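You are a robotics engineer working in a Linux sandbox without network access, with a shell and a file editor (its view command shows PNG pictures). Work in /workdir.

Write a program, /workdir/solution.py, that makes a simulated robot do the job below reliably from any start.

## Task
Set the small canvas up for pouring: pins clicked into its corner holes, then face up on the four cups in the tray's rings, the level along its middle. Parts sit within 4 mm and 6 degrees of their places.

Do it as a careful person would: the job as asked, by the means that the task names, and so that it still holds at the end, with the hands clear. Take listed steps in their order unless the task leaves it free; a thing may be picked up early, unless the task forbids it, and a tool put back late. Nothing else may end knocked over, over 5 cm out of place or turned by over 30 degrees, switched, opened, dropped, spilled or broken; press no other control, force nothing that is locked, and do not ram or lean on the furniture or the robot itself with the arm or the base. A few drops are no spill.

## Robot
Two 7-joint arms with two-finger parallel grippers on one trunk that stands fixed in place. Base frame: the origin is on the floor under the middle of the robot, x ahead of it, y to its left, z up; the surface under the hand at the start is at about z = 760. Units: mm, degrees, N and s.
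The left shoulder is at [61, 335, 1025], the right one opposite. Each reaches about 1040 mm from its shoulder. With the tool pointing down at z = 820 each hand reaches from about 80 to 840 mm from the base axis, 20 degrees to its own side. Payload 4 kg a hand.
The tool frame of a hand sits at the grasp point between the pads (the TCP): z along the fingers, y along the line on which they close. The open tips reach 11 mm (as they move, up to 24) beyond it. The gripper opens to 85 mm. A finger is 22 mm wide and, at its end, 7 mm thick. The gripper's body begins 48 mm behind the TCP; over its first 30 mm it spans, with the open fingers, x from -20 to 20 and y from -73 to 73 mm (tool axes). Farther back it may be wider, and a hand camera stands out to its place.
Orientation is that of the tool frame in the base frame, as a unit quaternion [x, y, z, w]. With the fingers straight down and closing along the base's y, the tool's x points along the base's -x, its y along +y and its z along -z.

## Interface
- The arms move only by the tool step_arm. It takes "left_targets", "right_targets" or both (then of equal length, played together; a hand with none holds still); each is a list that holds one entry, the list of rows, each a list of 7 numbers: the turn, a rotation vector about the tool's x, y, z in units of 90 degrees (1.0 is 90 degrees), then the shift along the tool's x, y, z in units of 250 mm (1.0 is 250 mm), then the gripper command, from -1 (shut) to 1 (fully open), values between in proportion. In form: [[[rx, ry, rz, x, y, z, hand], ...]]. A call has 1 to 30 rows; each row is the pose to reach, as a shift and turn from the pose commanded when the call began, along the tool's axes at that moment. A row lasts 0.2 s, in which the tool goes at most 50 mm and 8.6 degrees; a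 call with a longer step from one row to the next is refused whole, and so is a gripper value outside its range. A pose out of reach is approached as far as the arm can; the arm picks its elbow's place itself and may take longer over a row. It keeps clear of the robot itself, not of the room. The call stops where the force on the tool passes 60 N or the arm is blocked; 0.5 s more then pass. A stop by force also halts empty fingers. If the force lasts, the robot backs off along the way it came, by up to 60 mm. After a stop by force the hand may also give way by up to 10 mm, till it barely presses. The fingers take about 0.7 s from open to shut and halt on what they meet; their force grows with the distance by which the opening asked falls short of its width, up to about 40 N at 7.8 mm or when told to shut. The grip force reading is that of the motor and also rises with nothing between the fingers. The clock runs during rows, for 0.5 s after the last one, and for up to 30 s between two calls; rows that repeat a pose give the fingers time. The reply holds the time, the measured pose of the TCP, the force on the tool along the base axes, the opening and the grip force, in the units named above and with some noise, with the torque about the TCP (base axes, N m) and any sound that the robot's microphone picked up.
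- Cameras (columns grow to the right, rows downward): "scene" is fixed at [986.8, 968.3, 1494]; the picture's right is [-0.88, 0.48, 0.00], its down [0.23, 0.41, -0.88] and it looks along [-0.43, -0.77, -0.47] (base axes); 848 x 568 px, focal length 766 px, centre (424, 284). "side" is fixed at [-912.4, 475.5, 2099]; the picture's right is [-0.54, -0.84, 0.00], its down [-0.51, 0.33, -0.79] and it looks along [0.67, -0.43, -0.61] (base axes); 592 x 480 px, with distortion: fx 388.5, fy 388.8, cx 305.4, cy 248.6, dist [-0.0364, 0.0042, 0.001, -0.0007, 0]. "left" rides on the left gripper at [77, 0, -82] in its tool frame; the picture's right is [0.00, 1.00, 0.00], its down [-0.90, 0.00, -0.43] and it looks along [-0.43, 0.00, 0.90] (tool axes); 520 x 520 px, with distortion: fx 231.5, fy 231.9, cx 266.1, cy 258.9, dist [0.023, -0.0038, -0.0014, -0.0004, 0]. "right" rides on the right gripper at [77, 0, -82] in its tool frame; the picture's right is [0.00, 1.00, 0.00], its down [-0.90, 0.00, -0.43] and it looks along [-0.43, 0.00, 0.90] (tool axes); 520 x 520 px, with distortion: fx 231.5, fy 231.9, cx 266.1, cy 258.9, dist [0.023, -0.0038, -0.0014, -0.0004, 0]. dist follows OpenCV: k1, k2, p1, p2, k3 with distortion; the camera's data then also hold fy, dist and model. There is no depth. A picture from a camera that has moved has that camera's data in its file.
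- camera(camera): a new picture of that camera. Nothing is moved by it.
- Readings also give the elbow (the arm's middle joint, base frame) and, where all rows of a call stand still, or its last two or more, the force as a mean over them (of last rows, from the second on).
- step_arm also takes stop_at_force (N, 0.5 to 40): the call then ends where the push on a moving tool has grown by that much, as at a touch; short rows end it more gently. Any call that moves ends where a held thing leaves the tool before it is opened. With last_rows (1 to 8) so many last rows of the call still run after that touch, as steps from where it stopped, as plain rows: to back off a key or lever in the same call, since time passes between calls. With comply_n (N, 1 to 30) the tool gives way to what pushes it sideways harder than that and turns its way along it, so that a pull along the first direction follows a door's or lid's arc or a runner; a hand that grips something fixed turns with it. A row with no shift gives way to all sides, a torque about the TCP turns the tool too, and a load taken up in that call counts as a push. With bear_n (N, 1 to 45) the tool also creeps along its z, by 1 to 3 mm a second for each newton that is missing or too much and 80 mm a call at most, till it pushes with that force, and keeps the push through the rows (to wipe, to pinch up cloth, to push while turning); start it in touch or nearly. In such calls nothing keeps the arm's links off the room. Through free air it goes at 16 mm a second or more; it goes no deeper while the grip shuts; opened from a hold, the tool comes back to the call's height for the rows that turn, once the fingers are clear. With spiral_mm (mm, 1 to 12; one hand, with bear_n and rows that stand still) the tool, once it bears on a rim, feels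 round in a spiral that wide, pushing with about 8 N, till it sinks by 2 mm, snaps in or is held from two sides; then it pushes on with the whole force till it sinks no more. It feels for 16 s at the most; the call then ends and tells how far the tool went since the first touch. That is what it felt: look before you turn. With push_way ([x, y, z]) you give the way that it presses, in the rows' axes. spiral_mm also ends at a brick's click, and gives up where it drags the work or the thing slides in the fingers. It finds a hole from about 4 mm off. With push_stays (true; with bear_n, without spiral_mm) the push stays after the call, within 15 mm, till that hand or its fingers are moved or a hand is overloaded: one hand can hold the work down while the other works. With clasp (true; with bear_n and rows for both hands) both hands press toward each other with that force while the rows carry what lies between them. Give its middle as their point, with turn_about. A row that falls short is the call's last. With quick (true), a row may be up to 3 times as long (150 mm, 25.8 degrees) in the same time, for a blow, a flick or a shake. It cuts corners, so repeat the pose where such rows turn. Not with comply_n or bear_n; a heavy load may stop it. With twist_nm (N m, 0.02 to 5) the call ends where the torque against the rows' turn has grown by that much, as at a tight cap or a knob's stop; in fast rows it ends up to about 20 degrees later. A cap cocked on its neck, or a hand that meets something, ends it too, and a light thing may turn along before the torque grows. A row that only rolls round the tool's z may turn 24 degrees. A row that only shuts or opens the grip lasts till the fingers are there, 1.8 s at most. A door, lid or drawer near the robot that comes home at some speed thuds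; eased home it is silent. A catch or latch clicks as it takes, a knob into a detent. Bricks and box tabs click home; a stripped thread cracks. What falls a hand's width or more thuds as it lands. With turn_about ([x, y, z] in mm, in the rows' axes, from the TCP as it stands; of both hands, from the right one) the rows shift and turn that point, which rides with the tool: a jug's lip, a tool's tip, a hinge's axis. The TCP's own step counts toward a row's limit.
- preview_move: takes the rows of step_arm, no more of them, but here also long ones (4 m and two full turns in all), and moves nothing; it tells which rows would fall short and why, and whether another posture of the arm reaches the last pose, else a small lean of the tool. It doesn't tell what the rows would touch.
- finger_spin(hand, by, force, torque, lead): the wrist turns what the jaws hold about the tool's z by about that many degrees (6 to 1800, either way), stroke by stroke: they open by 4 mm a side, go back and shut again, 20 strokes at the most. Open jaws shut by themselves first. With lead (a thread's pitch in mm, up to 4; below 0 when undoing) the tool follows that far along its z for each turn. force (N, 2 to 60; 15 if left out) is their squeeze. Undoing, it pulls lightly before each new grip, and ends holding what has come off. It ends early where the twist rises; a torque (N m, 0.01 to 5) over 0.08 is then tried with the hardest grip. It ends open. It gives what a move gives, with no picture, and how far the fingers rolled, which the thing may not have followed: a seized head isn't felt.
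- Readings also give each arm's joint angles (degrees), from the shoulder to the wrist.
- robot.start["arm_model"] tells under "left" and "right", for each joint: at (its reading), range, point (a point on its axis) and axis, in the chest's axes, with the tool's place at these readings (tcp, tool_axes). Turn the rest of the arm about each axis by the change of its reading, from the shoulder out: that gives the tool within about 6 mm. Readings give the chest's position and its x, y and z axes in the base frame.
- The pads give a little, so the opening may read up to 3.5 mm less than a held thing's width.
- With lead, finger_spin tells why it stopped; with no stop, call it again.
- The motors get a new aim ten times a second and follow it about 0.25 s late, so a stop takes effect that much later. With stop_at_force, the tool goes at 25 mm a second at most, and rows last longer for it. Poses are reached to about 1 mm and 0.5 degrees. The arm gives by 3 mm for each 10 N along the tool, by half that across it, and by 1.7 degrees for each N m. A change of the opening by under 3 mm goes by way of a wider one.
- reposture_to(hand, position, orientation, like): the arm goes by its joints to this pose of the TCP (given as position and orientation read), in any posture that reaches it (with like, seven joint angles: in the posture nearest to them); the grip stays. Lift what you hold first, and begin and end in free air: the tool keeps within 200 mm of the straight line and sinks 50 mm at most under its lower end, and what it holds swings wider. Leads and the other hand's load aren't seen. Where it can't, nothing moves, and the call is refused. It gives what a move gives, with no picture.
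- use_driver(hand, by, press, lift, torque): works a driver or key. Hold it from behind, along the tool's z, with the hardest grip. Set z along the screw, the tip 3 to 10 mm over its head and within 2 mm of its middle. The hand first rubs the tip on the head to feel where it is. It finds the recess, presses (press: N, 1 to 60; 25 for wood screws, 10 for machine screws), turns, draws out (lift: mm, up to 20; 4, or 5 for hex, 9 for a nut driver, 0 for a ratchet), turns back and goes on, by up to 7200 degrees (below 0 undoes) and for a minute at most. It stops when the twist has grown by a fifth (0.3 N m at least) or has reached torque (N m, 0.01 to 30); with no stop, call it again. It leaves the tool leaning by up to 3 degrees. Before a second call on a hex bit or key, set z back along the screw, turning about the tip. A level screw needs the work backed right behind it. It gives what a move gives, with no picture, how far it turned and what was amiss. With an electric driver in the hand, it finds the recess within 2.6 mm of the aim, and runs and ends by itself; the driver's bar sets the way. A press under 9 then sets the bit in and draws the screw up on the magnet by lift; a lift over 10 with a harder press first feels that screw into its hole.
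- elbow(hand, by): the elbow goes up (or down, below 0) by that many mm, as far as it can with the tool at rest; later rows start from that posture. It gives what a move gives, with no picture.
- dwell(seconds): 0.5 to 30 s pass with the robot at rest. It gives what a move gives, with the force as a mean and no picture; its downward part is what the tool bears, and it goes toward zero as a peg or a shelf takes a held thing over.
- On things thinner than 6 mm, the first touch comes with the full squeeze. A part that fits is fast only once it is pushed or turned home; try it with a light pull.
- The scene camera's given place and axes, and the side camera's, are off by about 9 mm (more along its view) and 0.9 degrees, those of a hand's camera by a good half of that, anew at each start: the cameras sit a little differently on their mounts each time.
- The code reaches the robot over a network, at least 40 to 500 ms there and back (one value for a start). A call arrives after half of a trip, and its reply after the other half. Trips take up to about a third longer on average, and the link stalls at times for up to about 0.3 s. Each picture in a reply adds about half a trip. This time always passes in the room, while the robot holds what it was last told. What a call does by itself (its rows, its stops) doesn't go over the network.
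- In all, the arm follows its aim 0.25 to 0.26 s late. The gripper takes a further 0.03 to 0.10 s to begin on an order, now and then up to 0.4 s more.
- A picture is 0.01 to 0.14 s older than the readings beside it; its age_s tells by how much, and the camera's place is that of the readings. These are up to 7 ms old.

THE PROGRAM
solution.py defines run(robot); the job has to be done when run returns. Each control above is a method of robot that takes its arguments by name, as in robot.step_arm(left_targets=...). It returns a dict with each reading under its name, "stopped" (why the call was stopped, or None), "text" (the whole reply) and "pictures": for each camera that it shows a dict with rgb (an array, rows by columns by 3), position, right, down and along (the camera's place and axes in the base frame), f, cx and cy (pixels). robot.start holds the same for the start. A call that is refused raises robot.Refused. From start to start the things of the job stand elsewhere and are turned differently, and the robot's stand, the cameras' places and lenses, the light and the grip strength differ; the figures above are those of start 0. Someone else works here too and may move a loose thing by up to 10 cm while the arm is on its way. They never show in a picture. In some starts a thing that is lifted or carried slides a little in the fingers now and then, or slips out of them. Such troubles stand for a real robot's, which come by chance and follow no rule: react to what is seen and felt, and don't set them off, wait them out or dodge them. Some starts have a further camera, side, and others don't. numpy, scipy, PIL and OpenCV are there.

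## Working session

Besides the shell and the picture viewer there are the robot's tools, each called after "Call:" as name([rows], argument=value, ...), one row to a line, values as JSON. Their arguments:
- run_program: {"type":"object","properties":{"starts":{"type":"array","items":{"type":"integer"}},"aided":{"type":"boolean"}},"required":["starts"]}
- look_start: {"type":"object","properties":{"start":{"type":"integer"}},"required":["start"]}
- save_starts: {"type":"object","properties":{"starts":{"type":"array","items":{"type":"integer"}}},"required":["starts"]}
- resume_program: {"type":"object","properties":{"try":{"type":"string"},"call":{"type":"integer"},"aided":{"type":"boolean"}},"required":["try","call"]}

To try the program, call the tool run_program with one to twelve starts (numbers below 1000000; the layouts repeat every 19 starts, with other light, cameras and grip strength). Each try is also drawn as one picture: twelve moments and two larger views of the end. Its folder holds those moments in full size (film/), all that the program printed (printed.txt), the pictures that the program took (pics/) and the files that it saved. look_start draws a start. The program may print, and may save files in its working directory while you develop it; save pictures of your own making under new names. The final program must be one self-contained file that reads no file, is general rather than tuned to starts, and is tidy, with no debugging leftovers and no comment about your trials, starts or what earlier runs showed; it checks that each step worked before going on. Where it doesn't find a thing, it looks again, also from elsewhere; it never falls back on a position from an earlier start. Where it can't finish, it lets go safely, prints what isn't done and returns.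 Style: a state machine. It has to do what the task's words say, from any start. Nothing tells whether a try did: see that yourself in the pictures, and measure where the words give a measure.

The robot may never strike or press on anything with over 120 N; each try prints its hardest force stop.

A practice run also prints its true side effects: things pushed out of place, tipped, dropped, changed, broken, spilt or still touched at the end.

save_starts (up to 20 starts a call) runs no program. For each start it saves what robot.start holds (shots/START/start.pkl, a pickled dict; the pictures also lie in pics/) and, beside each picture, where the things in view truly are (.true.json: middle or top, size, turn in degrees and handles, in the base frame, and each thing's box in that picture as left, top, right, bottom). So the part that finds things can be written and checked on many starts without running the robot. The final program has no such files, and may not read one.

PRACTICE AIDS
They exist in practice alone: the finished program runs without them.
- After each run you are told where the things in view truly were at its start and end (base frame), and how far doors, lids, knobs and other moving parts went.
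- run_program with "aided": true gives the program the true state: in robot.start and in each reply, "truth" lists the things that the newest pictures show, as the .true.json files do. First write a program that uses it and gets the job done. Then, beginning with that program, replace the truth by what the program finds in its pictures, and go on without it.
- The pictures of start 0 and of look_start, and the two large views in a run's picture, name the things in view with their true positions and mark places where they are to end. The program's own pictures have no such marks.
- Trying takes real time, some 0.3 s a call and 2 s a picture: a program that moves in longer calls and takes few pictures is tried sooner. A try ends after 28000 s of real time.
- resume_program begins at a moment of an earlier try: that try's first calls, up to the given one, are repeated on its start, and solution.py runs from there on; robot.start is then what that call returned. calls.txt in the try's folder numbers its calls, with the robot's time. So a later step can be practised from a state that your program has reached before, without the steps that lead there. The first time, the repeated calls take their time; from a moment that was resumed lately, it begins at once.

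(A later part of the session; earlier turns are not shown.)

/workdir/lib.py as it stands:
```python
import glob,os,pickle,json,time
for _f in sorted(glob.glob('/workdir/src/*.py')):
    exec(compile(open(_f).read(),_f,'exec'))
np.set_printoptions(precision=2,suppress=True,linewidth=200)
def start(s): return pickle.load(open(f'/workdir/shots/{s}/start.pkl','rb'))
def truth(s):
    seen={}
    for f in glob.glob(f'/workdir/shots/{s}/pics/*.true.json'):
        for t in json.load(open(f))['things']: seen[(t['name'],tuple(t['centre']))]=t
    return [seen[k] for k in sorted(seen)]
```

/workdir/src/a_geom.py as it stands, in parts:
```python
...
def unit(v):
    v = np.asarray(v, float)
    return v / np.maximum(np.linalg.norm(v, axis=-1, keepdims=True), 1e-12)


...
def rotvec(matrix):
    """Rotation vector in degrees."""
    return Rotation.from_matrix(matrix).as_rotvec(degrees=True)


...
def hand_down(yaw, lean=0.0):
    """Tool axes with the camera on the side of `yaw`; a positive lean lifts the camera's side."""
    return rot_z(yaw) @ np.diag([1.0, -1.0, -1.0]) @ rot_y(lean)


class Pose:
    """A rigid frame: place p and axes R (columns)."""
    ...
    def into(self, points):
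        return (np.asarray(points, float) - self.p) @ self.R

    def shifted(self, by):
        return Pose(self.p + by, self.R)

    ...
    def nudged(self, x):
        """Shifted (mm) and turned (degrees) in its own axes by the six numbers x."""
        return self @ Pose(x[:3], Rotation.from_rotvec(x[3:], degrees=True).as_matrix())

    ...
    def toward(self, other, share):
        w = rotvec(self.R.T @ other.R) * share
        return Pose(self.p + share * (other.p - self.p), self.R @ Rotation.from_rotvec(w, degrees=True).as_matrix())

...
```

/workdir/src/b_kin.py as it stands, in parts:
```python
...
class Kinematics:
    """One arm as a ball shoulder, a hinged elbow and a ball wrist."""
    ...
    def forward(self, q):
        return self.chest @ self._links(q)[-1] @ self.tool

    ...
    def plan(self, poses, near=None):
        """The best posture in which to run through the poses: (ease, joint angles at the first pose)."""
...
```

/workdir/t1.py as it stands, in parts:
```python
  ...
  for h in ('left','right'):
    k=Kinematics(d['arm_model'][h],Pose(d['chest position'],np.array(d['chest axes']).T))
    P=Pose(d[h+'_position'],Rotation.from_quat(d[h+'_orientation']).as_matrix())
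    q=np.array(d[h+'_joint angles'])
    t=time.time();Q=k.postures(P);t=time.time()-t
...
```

```bash
cd /workdir; cat > dev.py <<'EOF'
from lib import *
def rpose(r,h): return Pose(r[h+'_position'], Rotation.from_quat(r[h+'_orientation']).as_matrix())
class Bot:
    def __init__(s,robot):
        s.r=robot; s.last=robot.start; s.g={h:min(1,s.last[h+'_gripper_width']/42.5-1) for h in ('left','right')}
        s.cmd={h:rpose(s.last,h) for h in s.g}; s.shots=[]
        am=robot.start.get('arm_model') or start(0)['arm_model']
        s.kin={h:Kinematics(am[h],Pose([0,0,1024.8])) for h in s.g}
    def pose(s,h): return rpose(s.last,h)
    def sync(s,h): s.cmd[h]=s.pose(h)
    def report(s,h,T,tag):
        P=s.pose(h)
        extra={k:v for k,v in s.last.items() if not k.startswith(('left_','right_','chest')) and 'allow' not in k and k not in('truth','t','text','stopped','pictures')}
        print(tag,h[0],'t',s.last['t'],'p',P.p,'err',P.p-T.p,rotvec(P.R@T.R.T),'F',s.last.get(h+'_mean force',s.last[h+'_ft_force']),'w',s.last[h+'_gripper_width'],s.last[h+'_grasp_force'],s.last['stopped'] or '',np.round(s.last[h+'_joint angles']).astype(int),extra or '')
        return extra
    def rows(s,h,poses,quiet=False,**kw):
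        C=s.cmd[h]
        rows=[[*(rotvec(C.R.T@P.R)/90),*(C.into(P.p)/250),s.g[h]] for P in poses]
        s.last=s.r.step_arm(**{h+'_targets':[[[float(x) for x in r] for r in rows]]},**kw)
        s.cmd[h]=poses[-1]
        short=any('reach' in k for k in s.last)
        if not quiet or short or s.last['stopped']: s.report(h,poses[-1],'move')
        if s.last['stopped'] or short or 'bear_n' in kw: s.sync(h)
        return s.last
    def move(s,h,T=None,g=None,step=45,ang=8,hold=1,**kw):
        C=s.cmd[h]; T=T or C
        if g is not None: s.g[h]=g/42.5-1
        d,a=C.gap(T); n=max(1,int(np.ceil(max(d/step,a/ang))))
        return s.rows(h,[C.toward(T,i/n) for i in range(1,n+1)]+[T]*hold,**kw)
    def fix(s,h,T,n=1,**kw):
        for i in range(n):
            s.sync(h); s.move(h,T,**kw)
    def repost(s,h,T,then=()):
        e,q=s.kin[h].plan([T,*then],np.array(s.last[h+'_joint angles']))
        if q is None: print('no plan',T.p); return False
        t=time.time()
        try: s.last=s.r.reposture_to(hand=h,position=T.p.tolist(),orientation=Rotation.from_matrix(T.R).as_quat().tolist(),like=q.tolist())
        except s.r.Refused as ex: print('refused',ex); return False
        s.cmd[h]=T; s.report(h,T,'repost %.1fs like %s'%(time.time()-t,np.round(q).astype(int))); return True
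    def travel(s,h,T,then=(),**kw):
        k=s.kin[h]; q0=np.array(s.last[h+'_joint angles']); C=s.cmd[h]
        e,q=k.plan([T,*then],q0)
        if q is None: print('no plan',T.p); return False
        A,B=k.forward(q0),k.forward(q)
        dense=[]
        for u in np.linspace(0,1,121)[1:]:
            F=k.forward(q0+u*(q-q0)); dense.append(Pose(C.p+u*(T.p-C.p),F.R))
        dense[-1]=T
        out=[];prev=C
        for a,b in zip(dense,dense[1:]+[None]):
            if b is None: out.append(a); break
            d,an=prev.gap(b)
            if d>45 or an>8: out.append(a); prev=a
        out.append(T)
        for i in range(0,len(out),20): s.rows(h,out[i:i+20],**kw)
        return True
    def shot(s,h,tag=''):
        c=s.r.camera(camera=h); p=dict(c['pictures'][h])
        p['hand']=h; p['tag']=tag; p['read']={k:v for k,v in s.last.items() if k not in('pictures','text','arm_model')}; p['truth']=c.get('truth')
        s.shots.append(p); pickle.dump(s.shots,open('shots.pkl','wb'))
        return p
def aim(target,dist,yaw,lean=0):
    R=hand_down(yaw,lean)
    along=R@np.array([-.43,0,.903]); cam=np.array(target)-dist*along
    return Pose(cam-R@np.array([77,0,-81.]),R)
EOF
cat > solution.py <<'EOF'
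import sys; sys.path.insert(0,'/workdir')
from dev import *
def run(robot):
    b=Bot(robot)
    T={t['name']:np.array(t['centre']) for t in robot.start['truth']}
    ca,co,tr=T['small canvas'],T['cork block'],T['drip tray']
    mid=(ca+co)/2
    b.repost('right',Pose([400,-500,1080],hand_down(180)))
    def look(h,t,d,yaw,lean,rp=False):
        P=aim(t,d,yaw,lean)
        if (b.repost(h,P) if rp else b.travel(h,P)):
            b.fix(h,P); b.shot(h)
    L=[(mid,300,180,0),(ca+[30,0,0],230,180,0),(co+[30,0,0],190,180,0),(mid+[0,30,0],260,270,10),(mid+[-40,0,0],260,0,20),(ca+[-40,0,0],220,0,25),(co+[-30,0,0],190,0,10),(mid+[0,-40,0],260,90,10),(tr+[0,-50,0],260,90,-10),(tr+[-50,0,0],260,0,20),(tr+[0,50,0],260,270,30),(tr+[30,0,0],260,180,0)]
    for i,(t,d,yaw,lean) in enumerate(L): look('left',t,d,yaw,lean,rp=i in (0,8))
    b.repost('left',Pose([380,330,1080],hand_down(180)))
    L=[(tr+[30,0,0],260,180,0),(tr+[0,-50,0],260,90,25),(co+[0,-50,0],220,90,40),(co,220,240,-10),(tr+[-50,0,0],260,0,20),(tr+[0,50,0],260,270,0),(tr+[0,-200,0],260,270,10),(tr+[0,-200,0],260,0,20),(tr+[0,-200,0],260,90,10),(tr+[60,-200,0],260,180,0)]
    for i,(t,d,yaw,lean) in enumerate(L): look('right',t,d,yaw,lean,rp=i in (0,))
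EOF
```

```text
(no output)
```

Call:
run_program(starts=[0], aided=true)

```text
start 0: the program ran to its end; ended at 133 s after 69 calls; force stops 0; side effects: none; picture: runs/004_start0/film.png
truly, at the start (base frame, mm): drip tray middle [589.0, -98.0, 776.0], turned 84.0 degrees; riser cup middle [622.0, -312.0, 793.0], turned -63.0 degrees; riser cup middle [584.0, -428.0, 793.0], turned 99.0 degrees; riser cup middle [797.0, -166.0, 793.0], turned -78.0 degrees; riser cup middle [784.0, -298.0, 793.0], turned -71.0 degrees; small canvas middle [695.0, 173.0, 777.0], turned -90.0 degrees; pocket level middle [490.0, -362.0, 783.0], turned 114.0 degrees; giant push pin middle [477.0, 84.0, 777.0], turned -164.0 degrees; giant push pin middle [490.0, 131.0, 777.0], turned 60.0 degrees; giant push pin middle [568.0, 254.0, 777.0], turned 70.0 degrees; giant push pin middle [491.0, 247.0, 777.0], turned -179.0 degrees; cork block middle [535.0, 160.0, 776.0], turned -90.0 degrees; blue work board middle [635.0, -100.0, 764.0], turned -90.0 degrees
truly, at the end (base frame, mm): drip tray middle [589.0, -98.0, 776.0], turned 84.0 degrees; riser cup middle [622.0, -312.0, 793.0], turned -63.0 degrees; riser cup middle [584.0, -428.0, 793.0], turned 99.0 degrees; riser cup middle [797.0, -166.0, 793.0], turned -78.0 degrees; riser cup middle [784.0, -298.0, 793.0], turned -71.0 degrees; small canvas middle [695.0, 173.0, 777.0], turned -90.0 degrees; pocket level middle [490.0, -362.0, 783.0], turned 114.0 degrees; giant push pin middle [477.0, 84.0, 777.0], turned -164.0 degrees; giant push pin middle [490.0, 131.0, 777.0], turned 60.0 degrees; giant push pin middle [568.0, 254.0, 777.0], turned 70.0 degrees; giant push pin middle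 [491.0, 247.0, 777.0], turned -179.0 degrees; blue work board middle [635.0, -100.0, 764.0], turned -90.0 degrees; dark blue paint bottle middle [926.0, -191.0, 870.0], turned -92.0 degrees; green paint bottle middle [923.0, -141.0, 870.0], turned -91.0 degrees; cream paint bottle middle [924.0, -97.0, 870.0], turned -91.0 degrees; cork block middle [535.0, 160.0, 776.0], turned -90.0 degrees
F [-0.7, 0.4, 0.3] w 85.1 0.0  [ -6  38 -14  80 -19  62  95] 
move r t 88.8 p [533.7  45.8 881.2] err [-1.3  -2.05  3.75] [-0.05  0.2   0.16] F [0.2, -0.1, 0.2] w 85.1 0.1  [  5  45 -25  92 -34  36  95] 
move r t 90.1 p [536.2  48.4 877.2] err [ 1.2   0.55 -0.25] [-0.05  0.2   0.16] F [0.0, 0.2, 0.1] w 85.1 0.1  [  5  46 -25  91 -34  36  95] 
move r t 95.5 p [523.2 101.6 881.6] err [ 0.79  0.79 -3.43] [ 0.08  0.13 -0.38] F [0.5, 0.7, -0.4] w 85.1 0.1  [ 48  47  25  73 -40  61 -63] 
move r t 98.6 p [517.5 129.3 885.2] err [ 1.38  2.   -3.62] [ 0.02  0.08 -0.12] F [0.1, -0.2, -0.3] w 85.1 0.0  [  64   52   46   67  -43   67 -139] 
move r t 99.9 p [516.1 126.8 888.5] err [-0.02 -0.5  -0.32] [ 0.17  0.03 -0.02] F [0.1, 0.6, 0.9] w 85.1 0.0  [  64   52   46   68  -43   66 -138] 
move r t 105.0 p [519.8 -98.1 934.1] err [ 0.69 -0.1   1.69] [-0.04 -0.04  0.23] F [0.4, 0.1, 0.0] w 85.1 0.0  [ 54  25  29 103  -4  37 -26] 
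move r t 106.2 p [518.7 -97.5 931.3] err [-0.41  0.5  -1.11] [-0.13 -0.04  0.09] F [-0.8, 0.2, 0.2] w 85.1 0.1  [ 54  25  29 103  -4  37 -26] 
move r t 110.5 p [588.7 -82.5 927.8] err [-0.3   0.3  -1.98] [-0.   -0.16  0.16] F [-0.1, -0.3, -0.6] w 85.1 0.1  [ 45  47  44  67 -31  77 -95] 
move r t 111.8 p [588.8 -84.4 930. ] err [-0.2  -1.6   0.22] [ 0.32  0.32 -0.4 ] F [0.7, 1.0, 0.2] w 85.1 0.0  [ 45  47  44  66 -31  78 -95] 
move r t 114.6 p [ 584.9 -304.7  931.1] err [-4.1   0.87 -2.39] [ 0.18  0.06 -0.25] F [0.6, 0.3, 0.4] w 85.1 0.0  [ 35  42  49  80 -22  70 -77] 
move r t 115.8 p [ 590.6 -305.4  933.8] err [1.6  0.17 0.31] [ 0.1   0.14 -0.26] F [-0.7, 0.0, 0.6] w 85.1 0.0  [ 34  42  48  78 -22  71 -77] 
move r t 120.0 p [ 571.8 -300.4  935.7] err [ 2.69 -2.4   3.29] [-0.13 -0.28  0.09] F [0.2, 0.9, 1.5] w 85.1 0.0  [ 20  22  22 106 -14  34   9] 
move r t 121.2 p [ 568.5 -297.3  931.8] err [-0.61  0.7  -0.61] [0.11 0.3  0.02] F [0.8, 1.0, 0.4] w 85.1 0.1  [ 20  22  22 106 -14  34   8] 
move r t 125.2 p [ 588.4 -290.1  933.2] err [-0.6   0.33 -0.29] [-0.26  0.17 -0.07] F [0.6, -0.2, -0.3] w 85.1 0.2  [-6 36 -7 79 -6 66 92] 
move r t 126.5 p [ 589.  -289.7  932.3] err [ 0.    0.73 -1.19] [ 0.3  -0.07 -0.09] F [-0.3, -0.3, -0.3] w 85.1 0.1  [-6 36 -8 79 -6 66 93] 
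move r t 130.6 p [ 615.3 -297.6  930.4] err [1.1  0.4  0.62] [ 0.23  0.23 -0.11] F [0.3, 0.3, 0.3] w 85.1 0.0  [ -9  41 -24  72  16  71 165] 
move r t 131.9 p [ 614. -298.  929.] err [-0.2   0.   -0.78] [ 0.23  0.23 -0.23] F [-0.1, -0.5, -0.2] w 85.1 0.1  [ -9  41 -24  72  16  70 165]
```

```bash
cd /workdir; grep -n -v "^move" runs/004_start0/printed.txt | cut -c1-300; grep -c . runs/004_start0/printed.txt; grep "reach" runs/004_start0/printed.txt | cut -c1-400; cat > t2.py <<'EOF'
from lib import *
from dev import rpose
S=pickle.load(open('runs/004_start0/shots.pkl','rb'))
for i,p in enumerate(S):
    h=p['hand'];T=rpose(p['read'],h)
    C=Pose(p['position'],np.array([p['right'],p['down'],p['along']]).T)
    N=Pose([77,0,-82],np.array([[0,1,0],[-.9026,0,-.4305],[-.4305,0,.9026]]).T)
    T2=C@N.inv()
    print(i,h,T.into(C.p),'base diff',T2.p-T.p,rotvec(T.R.T@T2.R),p['age_s'])
ims=[cv2.resize(p['rgb'],(260,260),interpolation=cv2.INTER_AREA) for p in S]
while len(ims)%6: ims.append(ims[0]*0)
cv2.imwrite('v/a.png',np.vstack([np.hstack(ims[i:i+6]) for i in range(0,len(ims),6)])[...,::-1])
EOF
python3 t2.py
```

```text
1:repost 1.3s like [  14   14   52   90  -11   82 -141] r t 2.2 p [ 399.8 -499.6 1080.1] err [-0.2  0.4  0.1] [ 0.11 -0.   -0.11] F [-0.3, 0.0, 0.0] w 85.1 0.1  [  15   12   52   91  -10   82 -142] 
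2:repost 1.1s like [ -1  37 -35  75  21  74 146] l t 4.0 p [563.4 166.7 966.5] err [0.4 0.2 0.1] [ 0.11  0.23 -0.11] F [-0.3, -0.3, 0.0] w 85.3 0.0  [ -1  38 -35  74  22  75 146] 
18:repost 1.6s like [  34   52    0   48   -9   74 -123] l t 39.0 p [589.  -87.1 921.3] err [ 0.   -0.07 -0.1 ] [ 0.18 -0.09 -0.07] F [-0.5, -0.3, -0.1] w 85.3 0.0  [  35   52    1   48  -10   74 -122] 
26:repost 2.4s like [ -70   29 -105   99   28   89  143] l t 62.9 p [ 379.9  330.4 1080. ] err [-0.1  0.4  0. ] [ 0.11 -0.   -0.11] F [0.4, 0.6, 0.6] w 85.3 0.0  [ -66   31 -101   97   30   90  142] 
27:repost 7.3s like [ 13  42 -21  68  15  72 146] r t 79.2 p [584.8 -97.9 929.3] err [ 0.6   0.1  -0.48] [-0.23  0.   -0.23] F [-0.7, 0.4, 0.3] w 85.1 0.0  [ 12  43 -23  67  17  72 145] 
47
0 left [ 76.62  -0.91 -80.16] base diff [ 0.46 -0.94 -1.78] [ 0.03 -0.04 -0.02] 0.021
1 left [ 76.91  -0.46 -80.5 ] base diff [ 0.14 -0.66 -1.45] [ 0.08 -0.03  0.07] 0.047
2 left [ 76.92  -0.64 -80.39] base diff [ 0.1  -0.58 -1.57] [-0.03 -0.02 -0.02] 0.036
3 left [ 77.37   0.43 -80.21] base diff [-0.24 -0.74 -1.74] [0.06 0.04 0.07] 0.051
4 left [ 76.28   0.95 -80.34] base diff [-0.05 -0.98 -1.83] [-0.01  0.03 -0.01] 0.022
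5 left [ 76.51   0.77 -80.24] base diff [ 0.35 -0.8  -1.82] [ 0.04  0.03 -0.07] 0.024
6 left [ 76.67   0.76 -80.3 ] base diff [ 0.02 -0.86 -1.77] [-0.01  0.03 -0.06] 0.034
7 left [ 75.66   0.18 -80.31] base diff [ 0.2  -0.9  -1.99] [-0.02  0.08  0.01] 0.025
8 left [ 76.43  -0.   -80.48] base diff [-0.03 -0.86 -1.36] [ 0.03 -0.03 -0.01] 0.027
9 left [ 76.31   0.55 -80.23] base diff [-0.18 -0.8  -1.84] [-0.08 -0.08 -0.11] 0.051
10 left [ 77.03   0.26 -79.87] base diff [-0.2  -0.97 -1.8 ] [-0.01 -0.07  0.06] 0.041
11 left [ 76.9   -0.52 -80.2 ] base diff [ 0.17 -0.62 -1.73] [ 0.12 -0.05 -0.05] 0.042
12 right [ 77.21   0.95 -80.86] base diff [-0.33  0.79 -1.25] [0.08 0.08 0.04] 0.032
13 right [ 77.15  -0.26 -80.55] base diff [-0.25  0.78 -1.26] [-0.05  0.02  0.04] 0.046
14 right [ 76.61  -0.47 -80.88] base diff [-0.57  0.57 -1.11] [-0.01  0.08  0.07] 0.047
15 right [ 76.44   0.43 -80.7 ] base diff [-0.08  0.83 -1.31] [-0.02  0.09 -0.03] 0.044
16 right [ 76.74  -0.49 -81.12] base diff [-0.03  0.45 -0.89] [-0.04 -0.05  0.01] 0.031
17 right [ 76.35   0.32 -80.93] base diff [-0.24  0.53 -1.2 ] [ 0.07  0.1  -0.02] 0.032
18 right [ 75.86   0.36 -81.07] base diff [-0.35  0.97 -1.1 ] [ 0.04 -0.01 -0.04] 0.05
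19 right [ 76.6   -0.59 -81.34] base diff [-0.07  0.48 -0.78] [-0.04  0.05 -0.04] 0.041
20 right [ 77.41  -0.28 -80.86] base diff [-0.41  0.59 -1.04] [ 0.05 -0.01  0.05] 0.05
21 right [ 77.33   0.32 -81.19] base diff [-0.33  0.28 -0.81] [ 0.1  -0.   -0.07] 0.042
```

View /workdir/v/a.png

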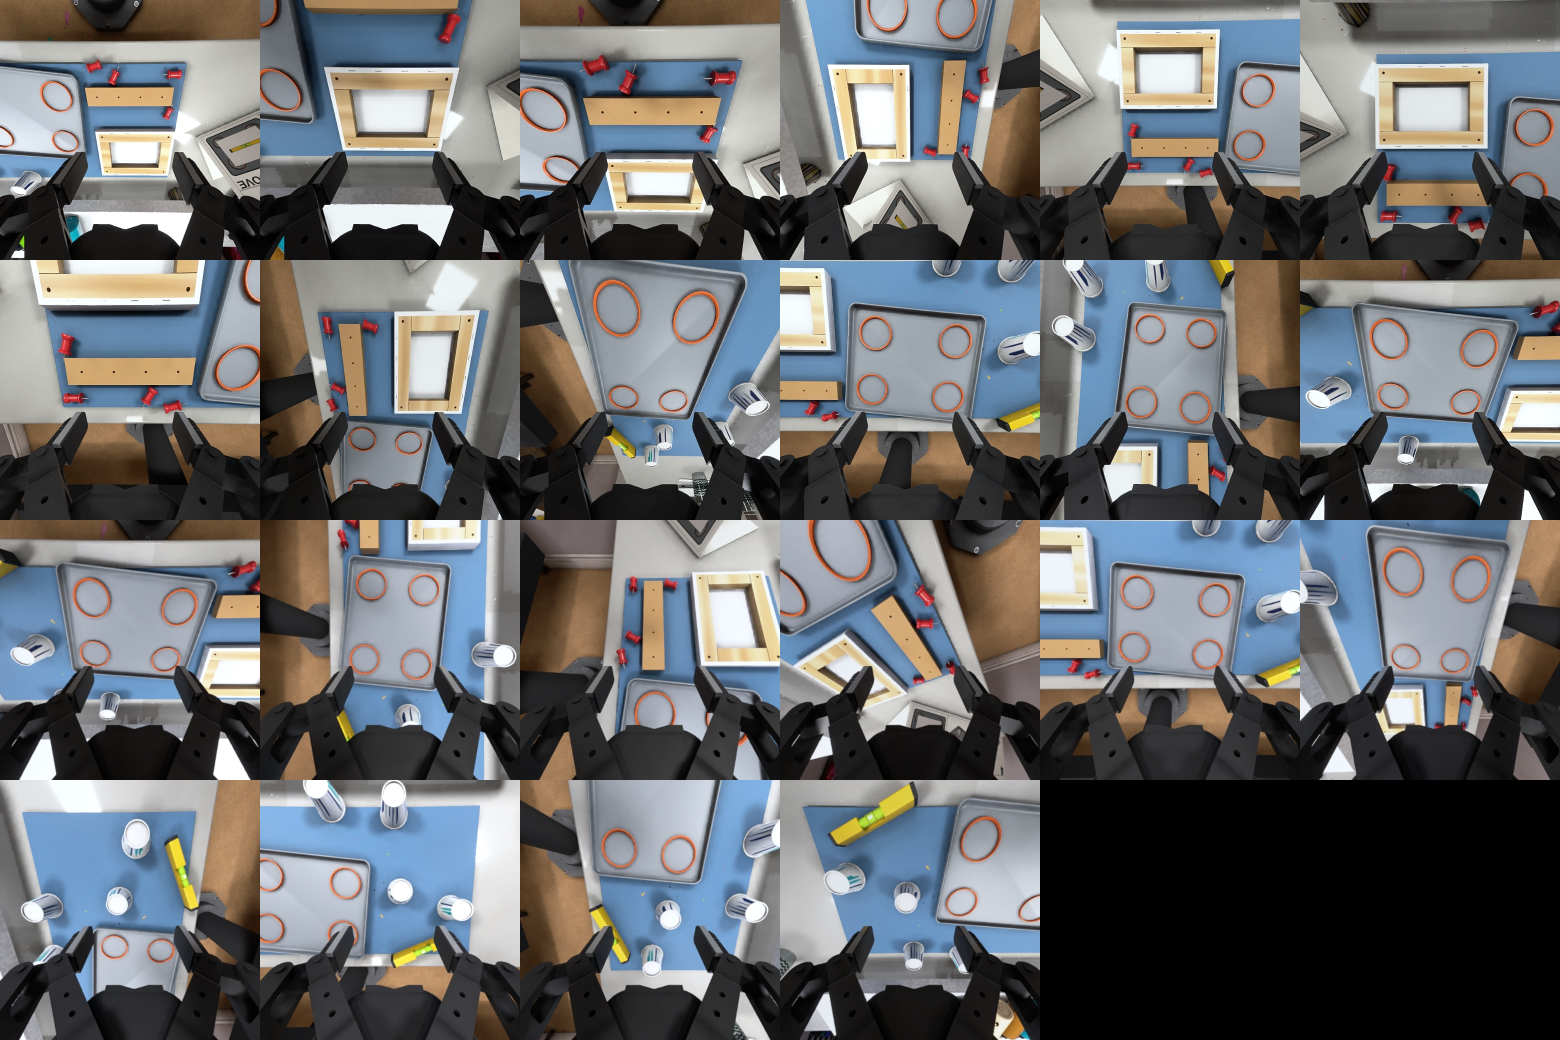

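```bash
cd /workdir; cat > src/c_view.py <<'EOF'
# ---------------------------------------------------------------- pictures

class View:
    """One picture of a hand camera. `mount` holds that camera's six corrections and is shared."""

    def __init__(self, picture, mount):
        self.rgb = np.asarray(picture["rgb"])
        axes = np.array([picture["right"], picture["down"], picture["along"]], float).T
        self.given = Pose(picture["position"], Rotation.from_matrix(axes).as_matrix())
        self.mount = mount
        self.focal = np.array([picture["f"], picture.get("fy", picture["f"])], float)
        self.centre = np.array([picture["cx"], picture["cy"]], float) - PIXEL_CENTRE
        self.dist = np.array(picture.get("dist", np.zeros(5)), float)

    @property
    def eye(self):
        return self.given.nudged(self.mount)

    def project(self, points, eye=None):
        c = (eye or self.eye).into(points)
        depth = np.maximum(c[..., 2], 1.0)
        x, y = np.clip(c[..., 0] / depth, -1.8, 1.8), np.clip(c[..., 1] / depth, -1.8, 1.8)
        k1, k2, p1, p2, k3 = self.dist
        r2 = x * x + y * y
        radial = 1 + r2 * (k1 + r2 * (k2 + r2 * k3))
        u = x * radial + 2 * p1 * x * y + p2 * (r2 + 2 * x * x)
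        v = y * radial + 2 * p2 * x * y + p1 * (r2 + 2 * y * y)
        return np.stack([u, v], -1) * self.focal + self.centre

    def rays(self, pixels):
        pixels = np.asarray(pixels, float)
        normal = ((pixels - self.centre) / self.focal).reshape(-1, 1, 2)
        xy = cv2.undistortPoints(normal, np.eye(3), self.dist).reshape(-1, 2)
        return (unit(np.c_[xy, np.ones(len(xy))]) @ self.eye.R.T).reshape(*pixels.shape[:-1], 3)

    def on_plane(self, pixels, z):
        rays, origin = self.rays(pixels), self.eye.p
        return origin + rays * ((z - origin[2]) / np.minimum(rays[..., 2:], -1e-3))


PIXEL_CENTRE = 0.0

EOF
cat > t3.py <<'EOF'
from lib import *
from dev import rpose
import sys
S=pickle.load(open('runs/004_start0/shots.pkl','rb'))
M={'left':np.zeros(6),'right':np.zeros(6)}
V=[View(p,M[p['hand']]) for p in S]
X=np.array([[695+a*60,173+b*86,786] for a in(-1,1) for b in(-1,1)]+[[535,160+k*46,784] for k in(-1.5,-.5,.5,1.5)],float)
def hole(v,P,win):
    uv=v.project(P); d=np.linalg.norm(P-v.eye.p); r=2*231/d
    if not(12<uv[0]<508 and 12<uv[1]<508): return None
    g=v.rgb[...,0].astype(float)
    x,y=np.round(uv).astype(int); w=win
    sm=cv2.GaussianBlur(g,(0,0),r*.6)-cv2.GaussianBlur(g,(0,0),r*1.6)
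    sub=sm[y-w:y+w+1,x-w:x+w+1]; j,i=np.unravel_index(sub.argmin(),sub.shape); x+=i-w;y+=j-w
    R=int(r*1.6+2.5); sub=g[y-R:y+R+1,x-R:x+R+1]; yy,xx=np.mgrid[-R:R+1,-R:R+1]
    if sub.shape!=xx.shape: return None
    rr=np.hypot(xx,yy); ring=sub[(rr>R-1)&(rr<R+.5)]; bg=np.median(ring)
    if bg<120 or ring.min()<bg*.75 or sub[R,R]>bg*.7: return None
    wgt=np.clip((bg*.9-sub)/(bg*.9-sub.min()*1.0),0,.7)*(rr<R)
    return np.array([x+(wgt*xx).sum()/wgt.sum(),y+(wgt*yy).sum()/wgt.sum()])
Nm=Pose([77,0,-82],np.array([[0,1,0],[-.9026,0,-.4305],[-.4305,0,.9026]]).T)
for mode in('cam','tcp'):
  if mode=='tcp':
    for v,p in zip(V,S): v.given=Pose((rpose(p['read'],p['hand'])@Pose([77,0,-80.5])).p,v.given.R)
  for it in range(3):
    obs=[(i,j,hole(v,X[j],9 if it==0 and mode=='cam' else 3)) for i,v in enumerate(V) for j in range(8)]
    obs=[o for o in obs if o[2] is not None]
    def f(x):
        M['left'][:]=x[:6];M['right'][:]=x[6:12];P=x[12:].reshape(-1,3)
        E=[v.eye for v in V]
        return np.concatenate([V[i].project(P[j],E[i])-uv for i,j,uv in obs])
    r=least_squares(f,np.r_[M['left'],M['right'],X.ravel()],loss='soft_l1',f_scale=.3); res=f(r.x).reshape(-1,2); X=r.x[12:].reshape(-1,3)
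  print(mode,len(obs),M,np.median(np.abs(res)),np.sqrt((res**2).mean()));print(X)
  for i in range(len(V)):
    m=[k for k,o in enumerate(obs) if o[0]==i]
    if m: print(i,len(m),res[m].mean(0),res[m].std(0),end=' | ')
  print()
  if mode=='cam': pickle.dump({k:v.copy() for k,v in M.items()},open('mount0.pkl','wb'))
EOF
python3 t3.py
```

```text
cam 88 {'left': array([ 4.34,  1.52,  0.15, -0.04, -0.45, -0.03]), 'right': array([-0.29,  4.87, -6.21, -0.39, -0.18,  0.32])} 0.16958734698057754 0.30076093857859393
[[634.71  86.77 787.14]
 [634.8  257.63 786.78]
 [754.57  86.68 787.04]
 [755.1  257.73 786.44]
 [534.85  87.32 785.29]
 [534.85 135.19 785.32]
 [534.84 183.08 785.29]
 [534.87 231.01 785.18]]
0 8 [0.29 0.11] [0.07 0.07] | 1 4 [-0.08 -0.11] [0.1  0.14] | 2 7 [-0.06  0.08] [0.1  0.09] | 3 7 [0.2  0.13] [0.05 0.04] | 4 8 [-0.01  0.03] [0.09 0.09] | 5 8 [ 0.02 -0.2 ] [0.09 0.07] | 6 4 [-0.09  0.17] [0.05 0.04] | 7 8 [-0.45 -0.15] [0.07 0.07] | 9 3 [-0.49 -0.19] [0.16 0.03] | 10 3 [ 0.38 -0.06] [0.08 0.09] | 11 2 [0.69 0.24] [0.11 0.01] | 12 2 [-0.92  0.1 ] [0.09 0.06] | 13 3 [-0.19  0.04] [0.12 0.1 ] | 14 7 [0.32 0.09] [0.15 0.11] | 15 7 [-0.68 -0.14] [0.37 0.16] | 16 4 [ 0.38 -0.02] [0.15 0.3 ] | 17 3 [0.44 0.  ] [0.14 0.02] | 
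tcp 88 {'left': array([ 4.39,  1.07,  1.35, -0.14, -0.44, -0.02]), 'right': array([ 0.13,  5.32, -6.01, -0.36, -0.25,  0.25])} 0.09194049823784667 0.15420261114312803
[[635.21  87.31 785.9 ]
 [635.18 258.29 786.07]
 [755.12  87.23 785.91]
 [755.32 258.36 785.84]
 [535.1   87.86 783.93]
 [535.06 135.88 784.01]
 [535.11 183.86 784.15]
 [535.14 231.87 784.1 ]]
0 8 [0.02 0.11] [0.05 0.06] | 1 4 [0.06 0.04] [0.09 0.12] | 2 7 [-0.07 -0.03] [0.07 0.07] | 3 7 [0.12 0.07] [0.08 0.06] | 4 8 [0.08 0.14] [0.06 0.07] | 5 8 [-0.05 -0.32] [0.11 0.18] | 6 4 [-0.21 -0.04] [0.06 0.04] | 7 8 [-0.02  0.07] [0.09 0.03] | 9 3 [-0.23 -0.01] [0.08 0.04] | 10 3 [ 0.17 -0.17] [0.04 0.03] | 11 2 [0.23 0.04] [0.09 0.02] | 12 2 [ 0.05 -0.19] [0.02 0.01] | 13 3 [-0.01  0.07] [0.06 0.03] | 14 7 [-0.03  0.15] [0.03 0.06] | 15 7 [-0.02 -0.03] [0.16 0.08] | 16 4 [-0.04 -0.28] [0.1  0.15] | 17 3 [0.32 0.07] [0.04 0.07] | 
```

```bash
cd /workdir; cat > t4.py <<'EOF'
from lib import *
from dev import rpose
S=pickle.load(open('runs/004_start0/shots.pkl','rb'))
for h in('left','right'):
    A=[];y=[]
    for p in S:
        if p['hand']!=h: continue
        v=View(p,np.zeros(6)); T=rpose(p['read'],h)
        A.append(np.c_[T.R,np.eye(3)]); y.append(v.given.p-T.p)
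    x=np.linalg.lstsq(np.vstack(A),np.concatenate(y),rcond=None)[0]; print(h,x,np.std(np.vstack(A)@x-np.concatenate(y)))
    print(np.mean([rpose(p['read'],h).R.T@View(p,np.zeros(6)).given.R for p in S if p['hand']==h],0).round(5).tolist())
EOF
python3 t4.py
cat > t3b.py <<'EOF'
exec(open('t3.py').read().split("for mode in")[0])
for h in M:
    b=np.mean([v.given.p-rpose(p['read'],h).out([77,0,-82]) for v,p in zip(V,S) if p['hand']==h],0); print(b)
    for v,p in zip(V,S):
        if p['hand']==h: v.given=v.given.shifted(-b)
exec("for mode in"+open('t3.py').read().split("for mode in")[1].replace("('cam','tcp')","('cam',)"))
pickle.dump(([ (p,v.given.p) for p,v in zip(S,V)],M),open('cal0.pkl','wb'))
EOF
python3 t3b.py
```

```text
left [ 76.77   0.11 -81.1   -0.08  -0.71  -0.83] 0.15206169069092207
[[0.00019, -0.90252, -0.43064], [1.0, 0.00029, -0.00018], [0.00029, -0.43064, 0.90252]]
right [ 76.94  -0.   -81.86  -0.25   0.64  -0.9 ] 0.17367137375746322
[[-2e-05, -0.90285, -0.42995], [1.0, 0.00013, -0.00031], [0.00033, -0.42995, 0.90285]]
[ 0.02 -0.77 -1.73]
[-0.23  0.66 -1.04]
cam 88 {'left': array([ 4.21,  0.57,  2.2 , -0.11, -0.42, -0.03]), 'right': array([ 0.27,  4.59, -5.2 , -0.37, -0.25,  0.21])} 0.08346507622322008 0.12069649291540831
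[[635.12  87.29 786.38]
 [635.12 258.37 786.34]
 [755.15  87.26 786.36]
 [755.35 258.41 786.21]
 [535.02  87.82 784.4 ]
 [535.02 135.83 784.39]
 [535.07 183.84 784.45]
 [535.1  231.86 784.44]]
0 8 [ 0.22 -0.04] [0.07 0.05] | 1 4 [-0.13  0.02] [0.06 0.09] | 2 7 [-0.09 -0.07] [0.09 0.07] | 3 7 [-0.17  0.05] [0.08 0.03] | 4 8 [0.04 0.08] [0.06 0.07] | 5 8 [ 0.1  -0.02] [0.1  0.15] | 6 4 [0.05 0.03] [0.04 0.04] | 7 8 [-0.09 -0.07] [0.09 0.07] | 9 3 [ 0.02 -0.04] [0.08 0.06] | 10 3 [0.06 0.11] [0.05 0.01] | 11 2 [0.06 0.12] [0.05 0.02] | 12 2 [-0.32  0.11] [0.04 0.01] | 13 3 [0.07 0.05] [0.06 0.06] | 14 7 [ 0.06 -0.07] [0.06 0.05] | 15 7 [-0.03 -0.02] [0.13 0.07] | 16 4 [-0.04  0.03] [0.08 0.07] | 17 3 [0.17 0.13] [0.05 0.02] | 
```

```bash
cd /workdir; cat > t5.py <<'EOF'
from lib import *
D,M=pickle.load(open('cal0.pkl','rb'))
V=[]
for p,g in D:
    v=View(p,M[p['hand']]); v.given.p=g; V.append(v)
def rect(v,c,z,half,res,ax=None):
    t=np.arange(-half,half,res)+res/2; gx,gy=np.meshgrid(t,t)
    e1,e2=ax if ax is not None else (np.array([0,-1.,0]),np.array([-1.,0,0]))
    P=np.array([c[0],c[1],z])+gx[...,None]*e1+gy[...,None]*e2
    uv=v.project(P).astype(np.float32)
    im=cv2.remap(v.rgb,uv[...,0],uv[...,1],cv2.INTER_CUBIC)
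    n=len(t)
    for k in range(-int(half//10),int(half//10)+1):
        q=int(n/2+k*10/res)
        cv2.line(im,(q,n//2-4),(q,n//2+4),(0,255,0),1); cv2.line(im,(n//2-4,q),(n//2+4,q),(0,255,0),1)
    return im
if __name__=='__main__':
    ims=[rect(V[6],(477,84),777,30,.15),rect(V[2],(477,84),777,30,.15),rect(V[6],(568,254),777,30,.15),rect(V[2],(490,131),777,30,.15),
     rect(V[19],(622,-312),819,40,.2),rect(V[18],(622,-312),819,40,.2),rect(V[20],(622,-312),768,40,.2),rect(V[21],(622,-312),819,40,.2),
     rect(V[9],(658,-19),772,40,.2),rect(V[8],(658,-19),772,40,.2),rect(V[19],(490,-362),798,80,.4),rect(V[5],(755,258),786,40,.2)]
    cv2.imwrite('v/a.png',np.vstack([np.hstack(ims[i:i+4]) for i in range(0,len(ims),4)])[...,::-1])
EOF
python3 t5.py
```

```text
(no output)
```

View /workdir/v/a.png

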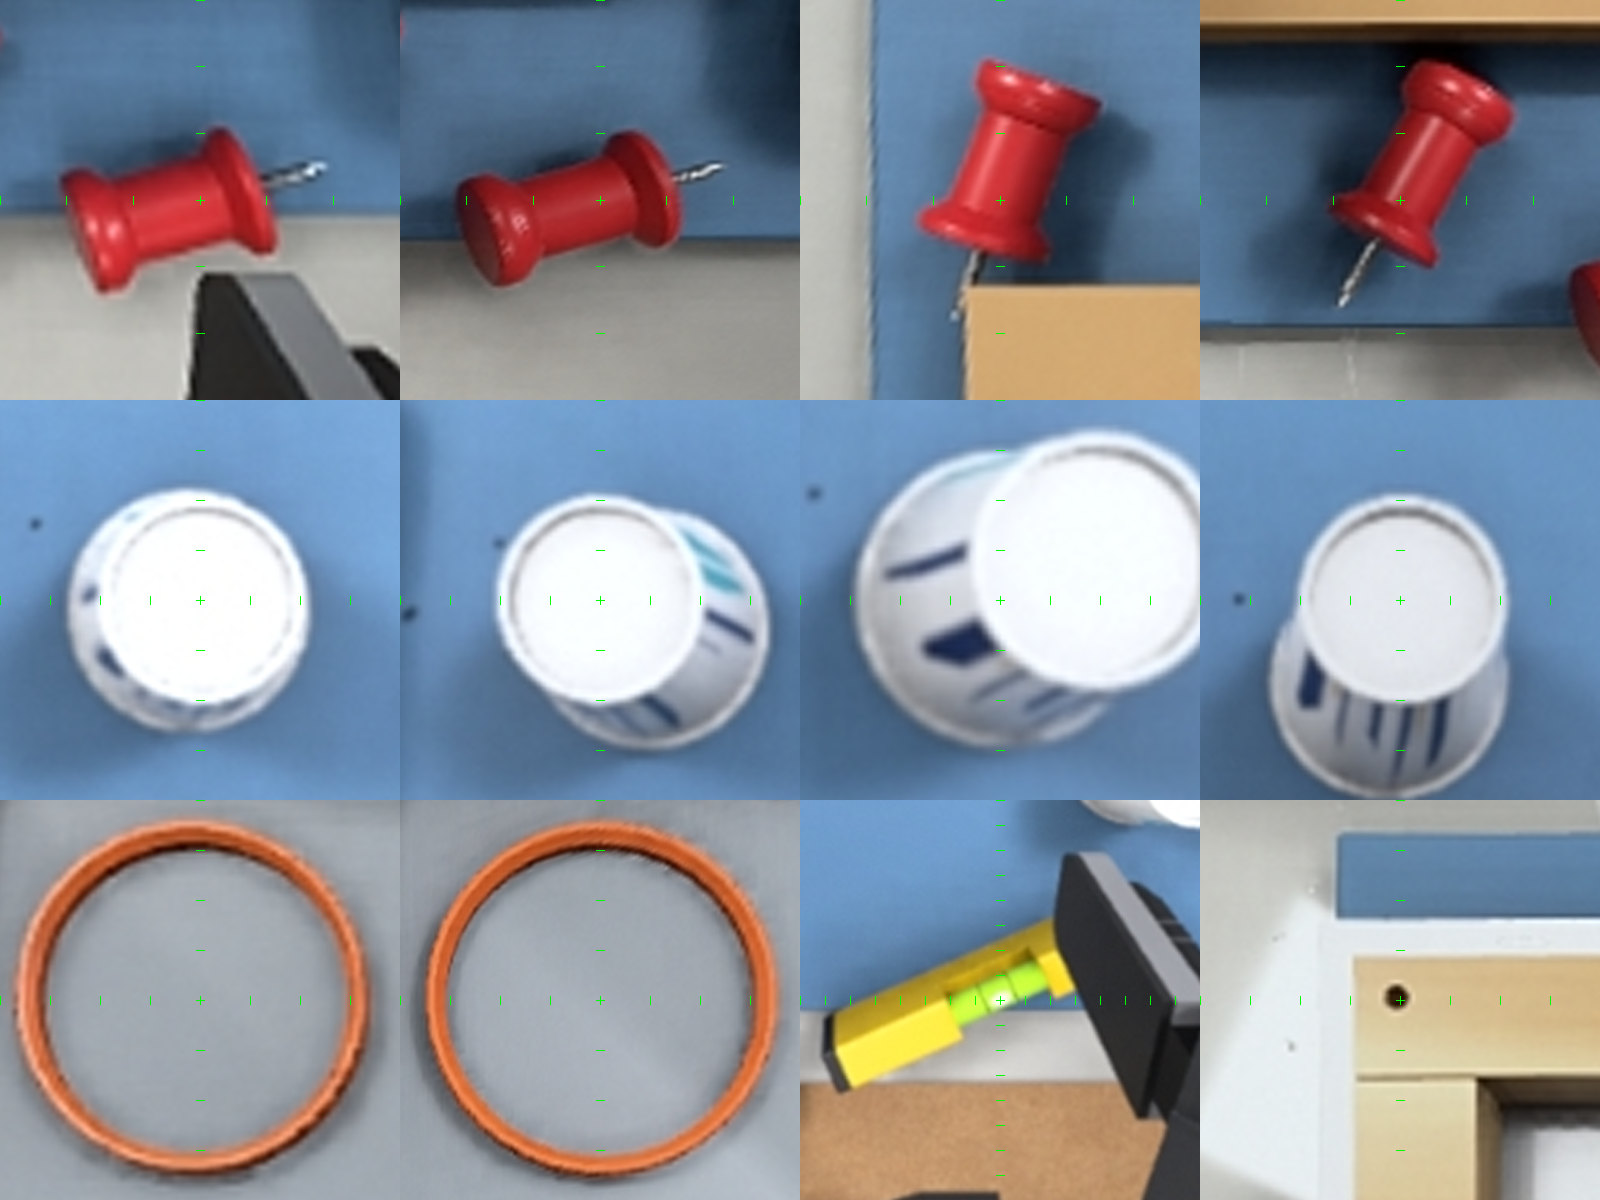

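```bash
cd /workdir; cat > t6.py <<'EOF'
from lib import *
for s in range(19):
  d=start(s)
  for h in ('left','right'):
    v=View(d['pictures'][h],np.zeros(6)); f=v.rgb.astype(float)
    R,G,B=f[...,0],f[...,1],f[...,2]
    out={}
    for t in json.load(open(f'shots/{s}/pics/000_{h}.true.json'))['things']:
        l,tp,r,b=t['box']; sub=f[max(tp,0):b,max(l,0):r].reshape(-1,3)
        if not len(sub): continue
        sat=(sub[:,0]-sub[:,2])/(sub[:,0]+10)
        if t['name']=='giant push pin': m=(sub[:,0]-sub[:,1])/(sub[:,0]+10)>.5; k='pin'
        elif t['name']=='drip tray': m=sat>.45;k='ring'
        elif t['name']=='pocket level': m=(sat>.55)&(sub[:,1]>.75*sub[:,0])&(sub[:,1]<sub[:,0]);k='lev'
        elif t['name']=='cork block': m=(sat>.25)&(sub[:,1]>.6*sub[:,0]);k='cork'
        elif t['name']=='blue work board': m=sat<-.3;k='board'
        else: continue
        if m.sum()>20: out.setdefault(k,[]).append(sub[m])
        if k=='ring':
            m=(np.abs(sat)<.2)&(sub[:,0]>70); out['tray']=[sub[m]]
    if h=='left' or s%3==0: print(s,h[0],' '.join(f'{k}{np.median(np.vstack(a),0).astype(int)}' for k,a in sorted(out.items()) if len(np.vstack(a))))
EOF
python3 t6.py
```

```text
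Traceback (most recent call last):
  File "/workdir/t6.py", line 9, in <module>
    l,tp,r,b=t['box']; sub=f[max(tp,0):b,max(l,0):r].reshape(-1,3)
             ~^^^^^^^
KeyError: 'box'
```

```bash
cd /workdir; sed -i "s/        l,tp,r,b=t\['box'\]; /        if 'box' not in t: continue\n        l,tp,r,b=t['box']; /" t6.py; python3 t6.py
```

```text
0 l board[121 164 204] cork[237 197 136] pin[184  58  65] ring[169  98  70] tray[198 206 215]
0 r board[100 140 180] lev[220 207  75] ring[166  95  72] tray[199 204 213]
1 l board[102 136 162] cork[209 162 102] lev[125 101  16] pin[179  47  49] ring[176 102  69] tray[168 169 165]
2 l board[ 88 117 142] cork[187 140  89] pin[157  39  39] ring[176  93  63] tray[171 169 166]
3 l board[ 98 137 173] cork[190 153 103] lev[229 205  74] pin[161  43  47] ring[182 105  76] tray[161 170 177]
3 r board[ 91 128 164] lev[222 184  33] pin[165  50  56] ring[178 103  82] tray[175 181 186]
4 l board[152 186 215] cork[255 210 133] lev[131 106  29] pin[195  54  54] ring[200 115  81] tray[231 218 211]
5 l board[113 158 195] cork[210 170 113] lev[154 128  19] pin[175  57  59] ring[176 109  83] tray[176 183 186]
6 l board[106 140 172] cork[213 163 108] lev[255 230 106] pin[174  50  52] ring[177 101  73] tray[170 171 173]
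6 r board[103 142 178] cork[217 172 116] lev[248 214  48] pin[170  50  54] ring[185 112  90] tray[181 185 188]
7 l board[120 148 171] cork[242 177 112] lev[154 118  31] pin[195  56  55] ring[191 109  81] tray[187 175 169]
8 l board[ 95 126 154] cork[197 152  98] lev[227 208  94] pin[156  42  42] ring[159  90  61] tray[152 153 153]
9 l board[ 79 107 137] cork[161 124  83] lev[209 175  62] pin[143  40  43] ring[141  83  68] tray[127 129 135]
9 r board[ 91 123 158] cork[195 150 103] lev[233 193  54] pin[132  33  36] ring[141  81  65] tray[172 172 177]
10 l board[ 88 122 159] cork[184 144 101] pin[165  54  63] ring[157  93  78] tray[147 152 162]
11 l board[119 148 178] cork[229 174 111] lev[146 115  22] pin[178  48  50] ring[180 101  74] tray[198 190 189]
12 l board[105 141 176] cork[220 173 115] lev[140 112  15] pin[191  54  59] ring[188 104  73] tray[170 173 178]
12 r board[ 87 119 152] lev[165 133  43] ring[172 116  69] tray[172 174 179]
13 l board[ 90 110 124] cork[204 139  82] lev[250 207  95] pin[166  45  40] ring[187 100  69] tray[162 146 133]
14 l board[113 150 186] cork[213 165 109] lev[137 109  32] pin[168  46  52] tray[180 182 184]
15 l board[104 140 171] cork[219 170 111] pin[179  50  52] ring[180 102  72] tray[172 174 174]
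15 r board[100 134 166] lev[250 221  64] pin[159  44  46] ring[174 101  77] tray[193 191 192]
16 l board[101 124 142] cork[200 143  86] lev[169 138  58] pin[158  46  44] ring[172  99  74] tray[157 146 137]
17 l board[ 95 128 163] cork[184 141  96] lev[243 214  86] pin[148  38  40] ring[170  93  66] tray[170 173 179]
18 l board[118 162 195] cork[214 189 129] lev[128 100  20] pin[165  59  61] ring[154  94  72] tray[177 185 185]
18 r board[123 166 198] cork[254 208 134] lev[190 161  46] pin[155  43  43] ring[178 106  79] tray[213 214 207]
```

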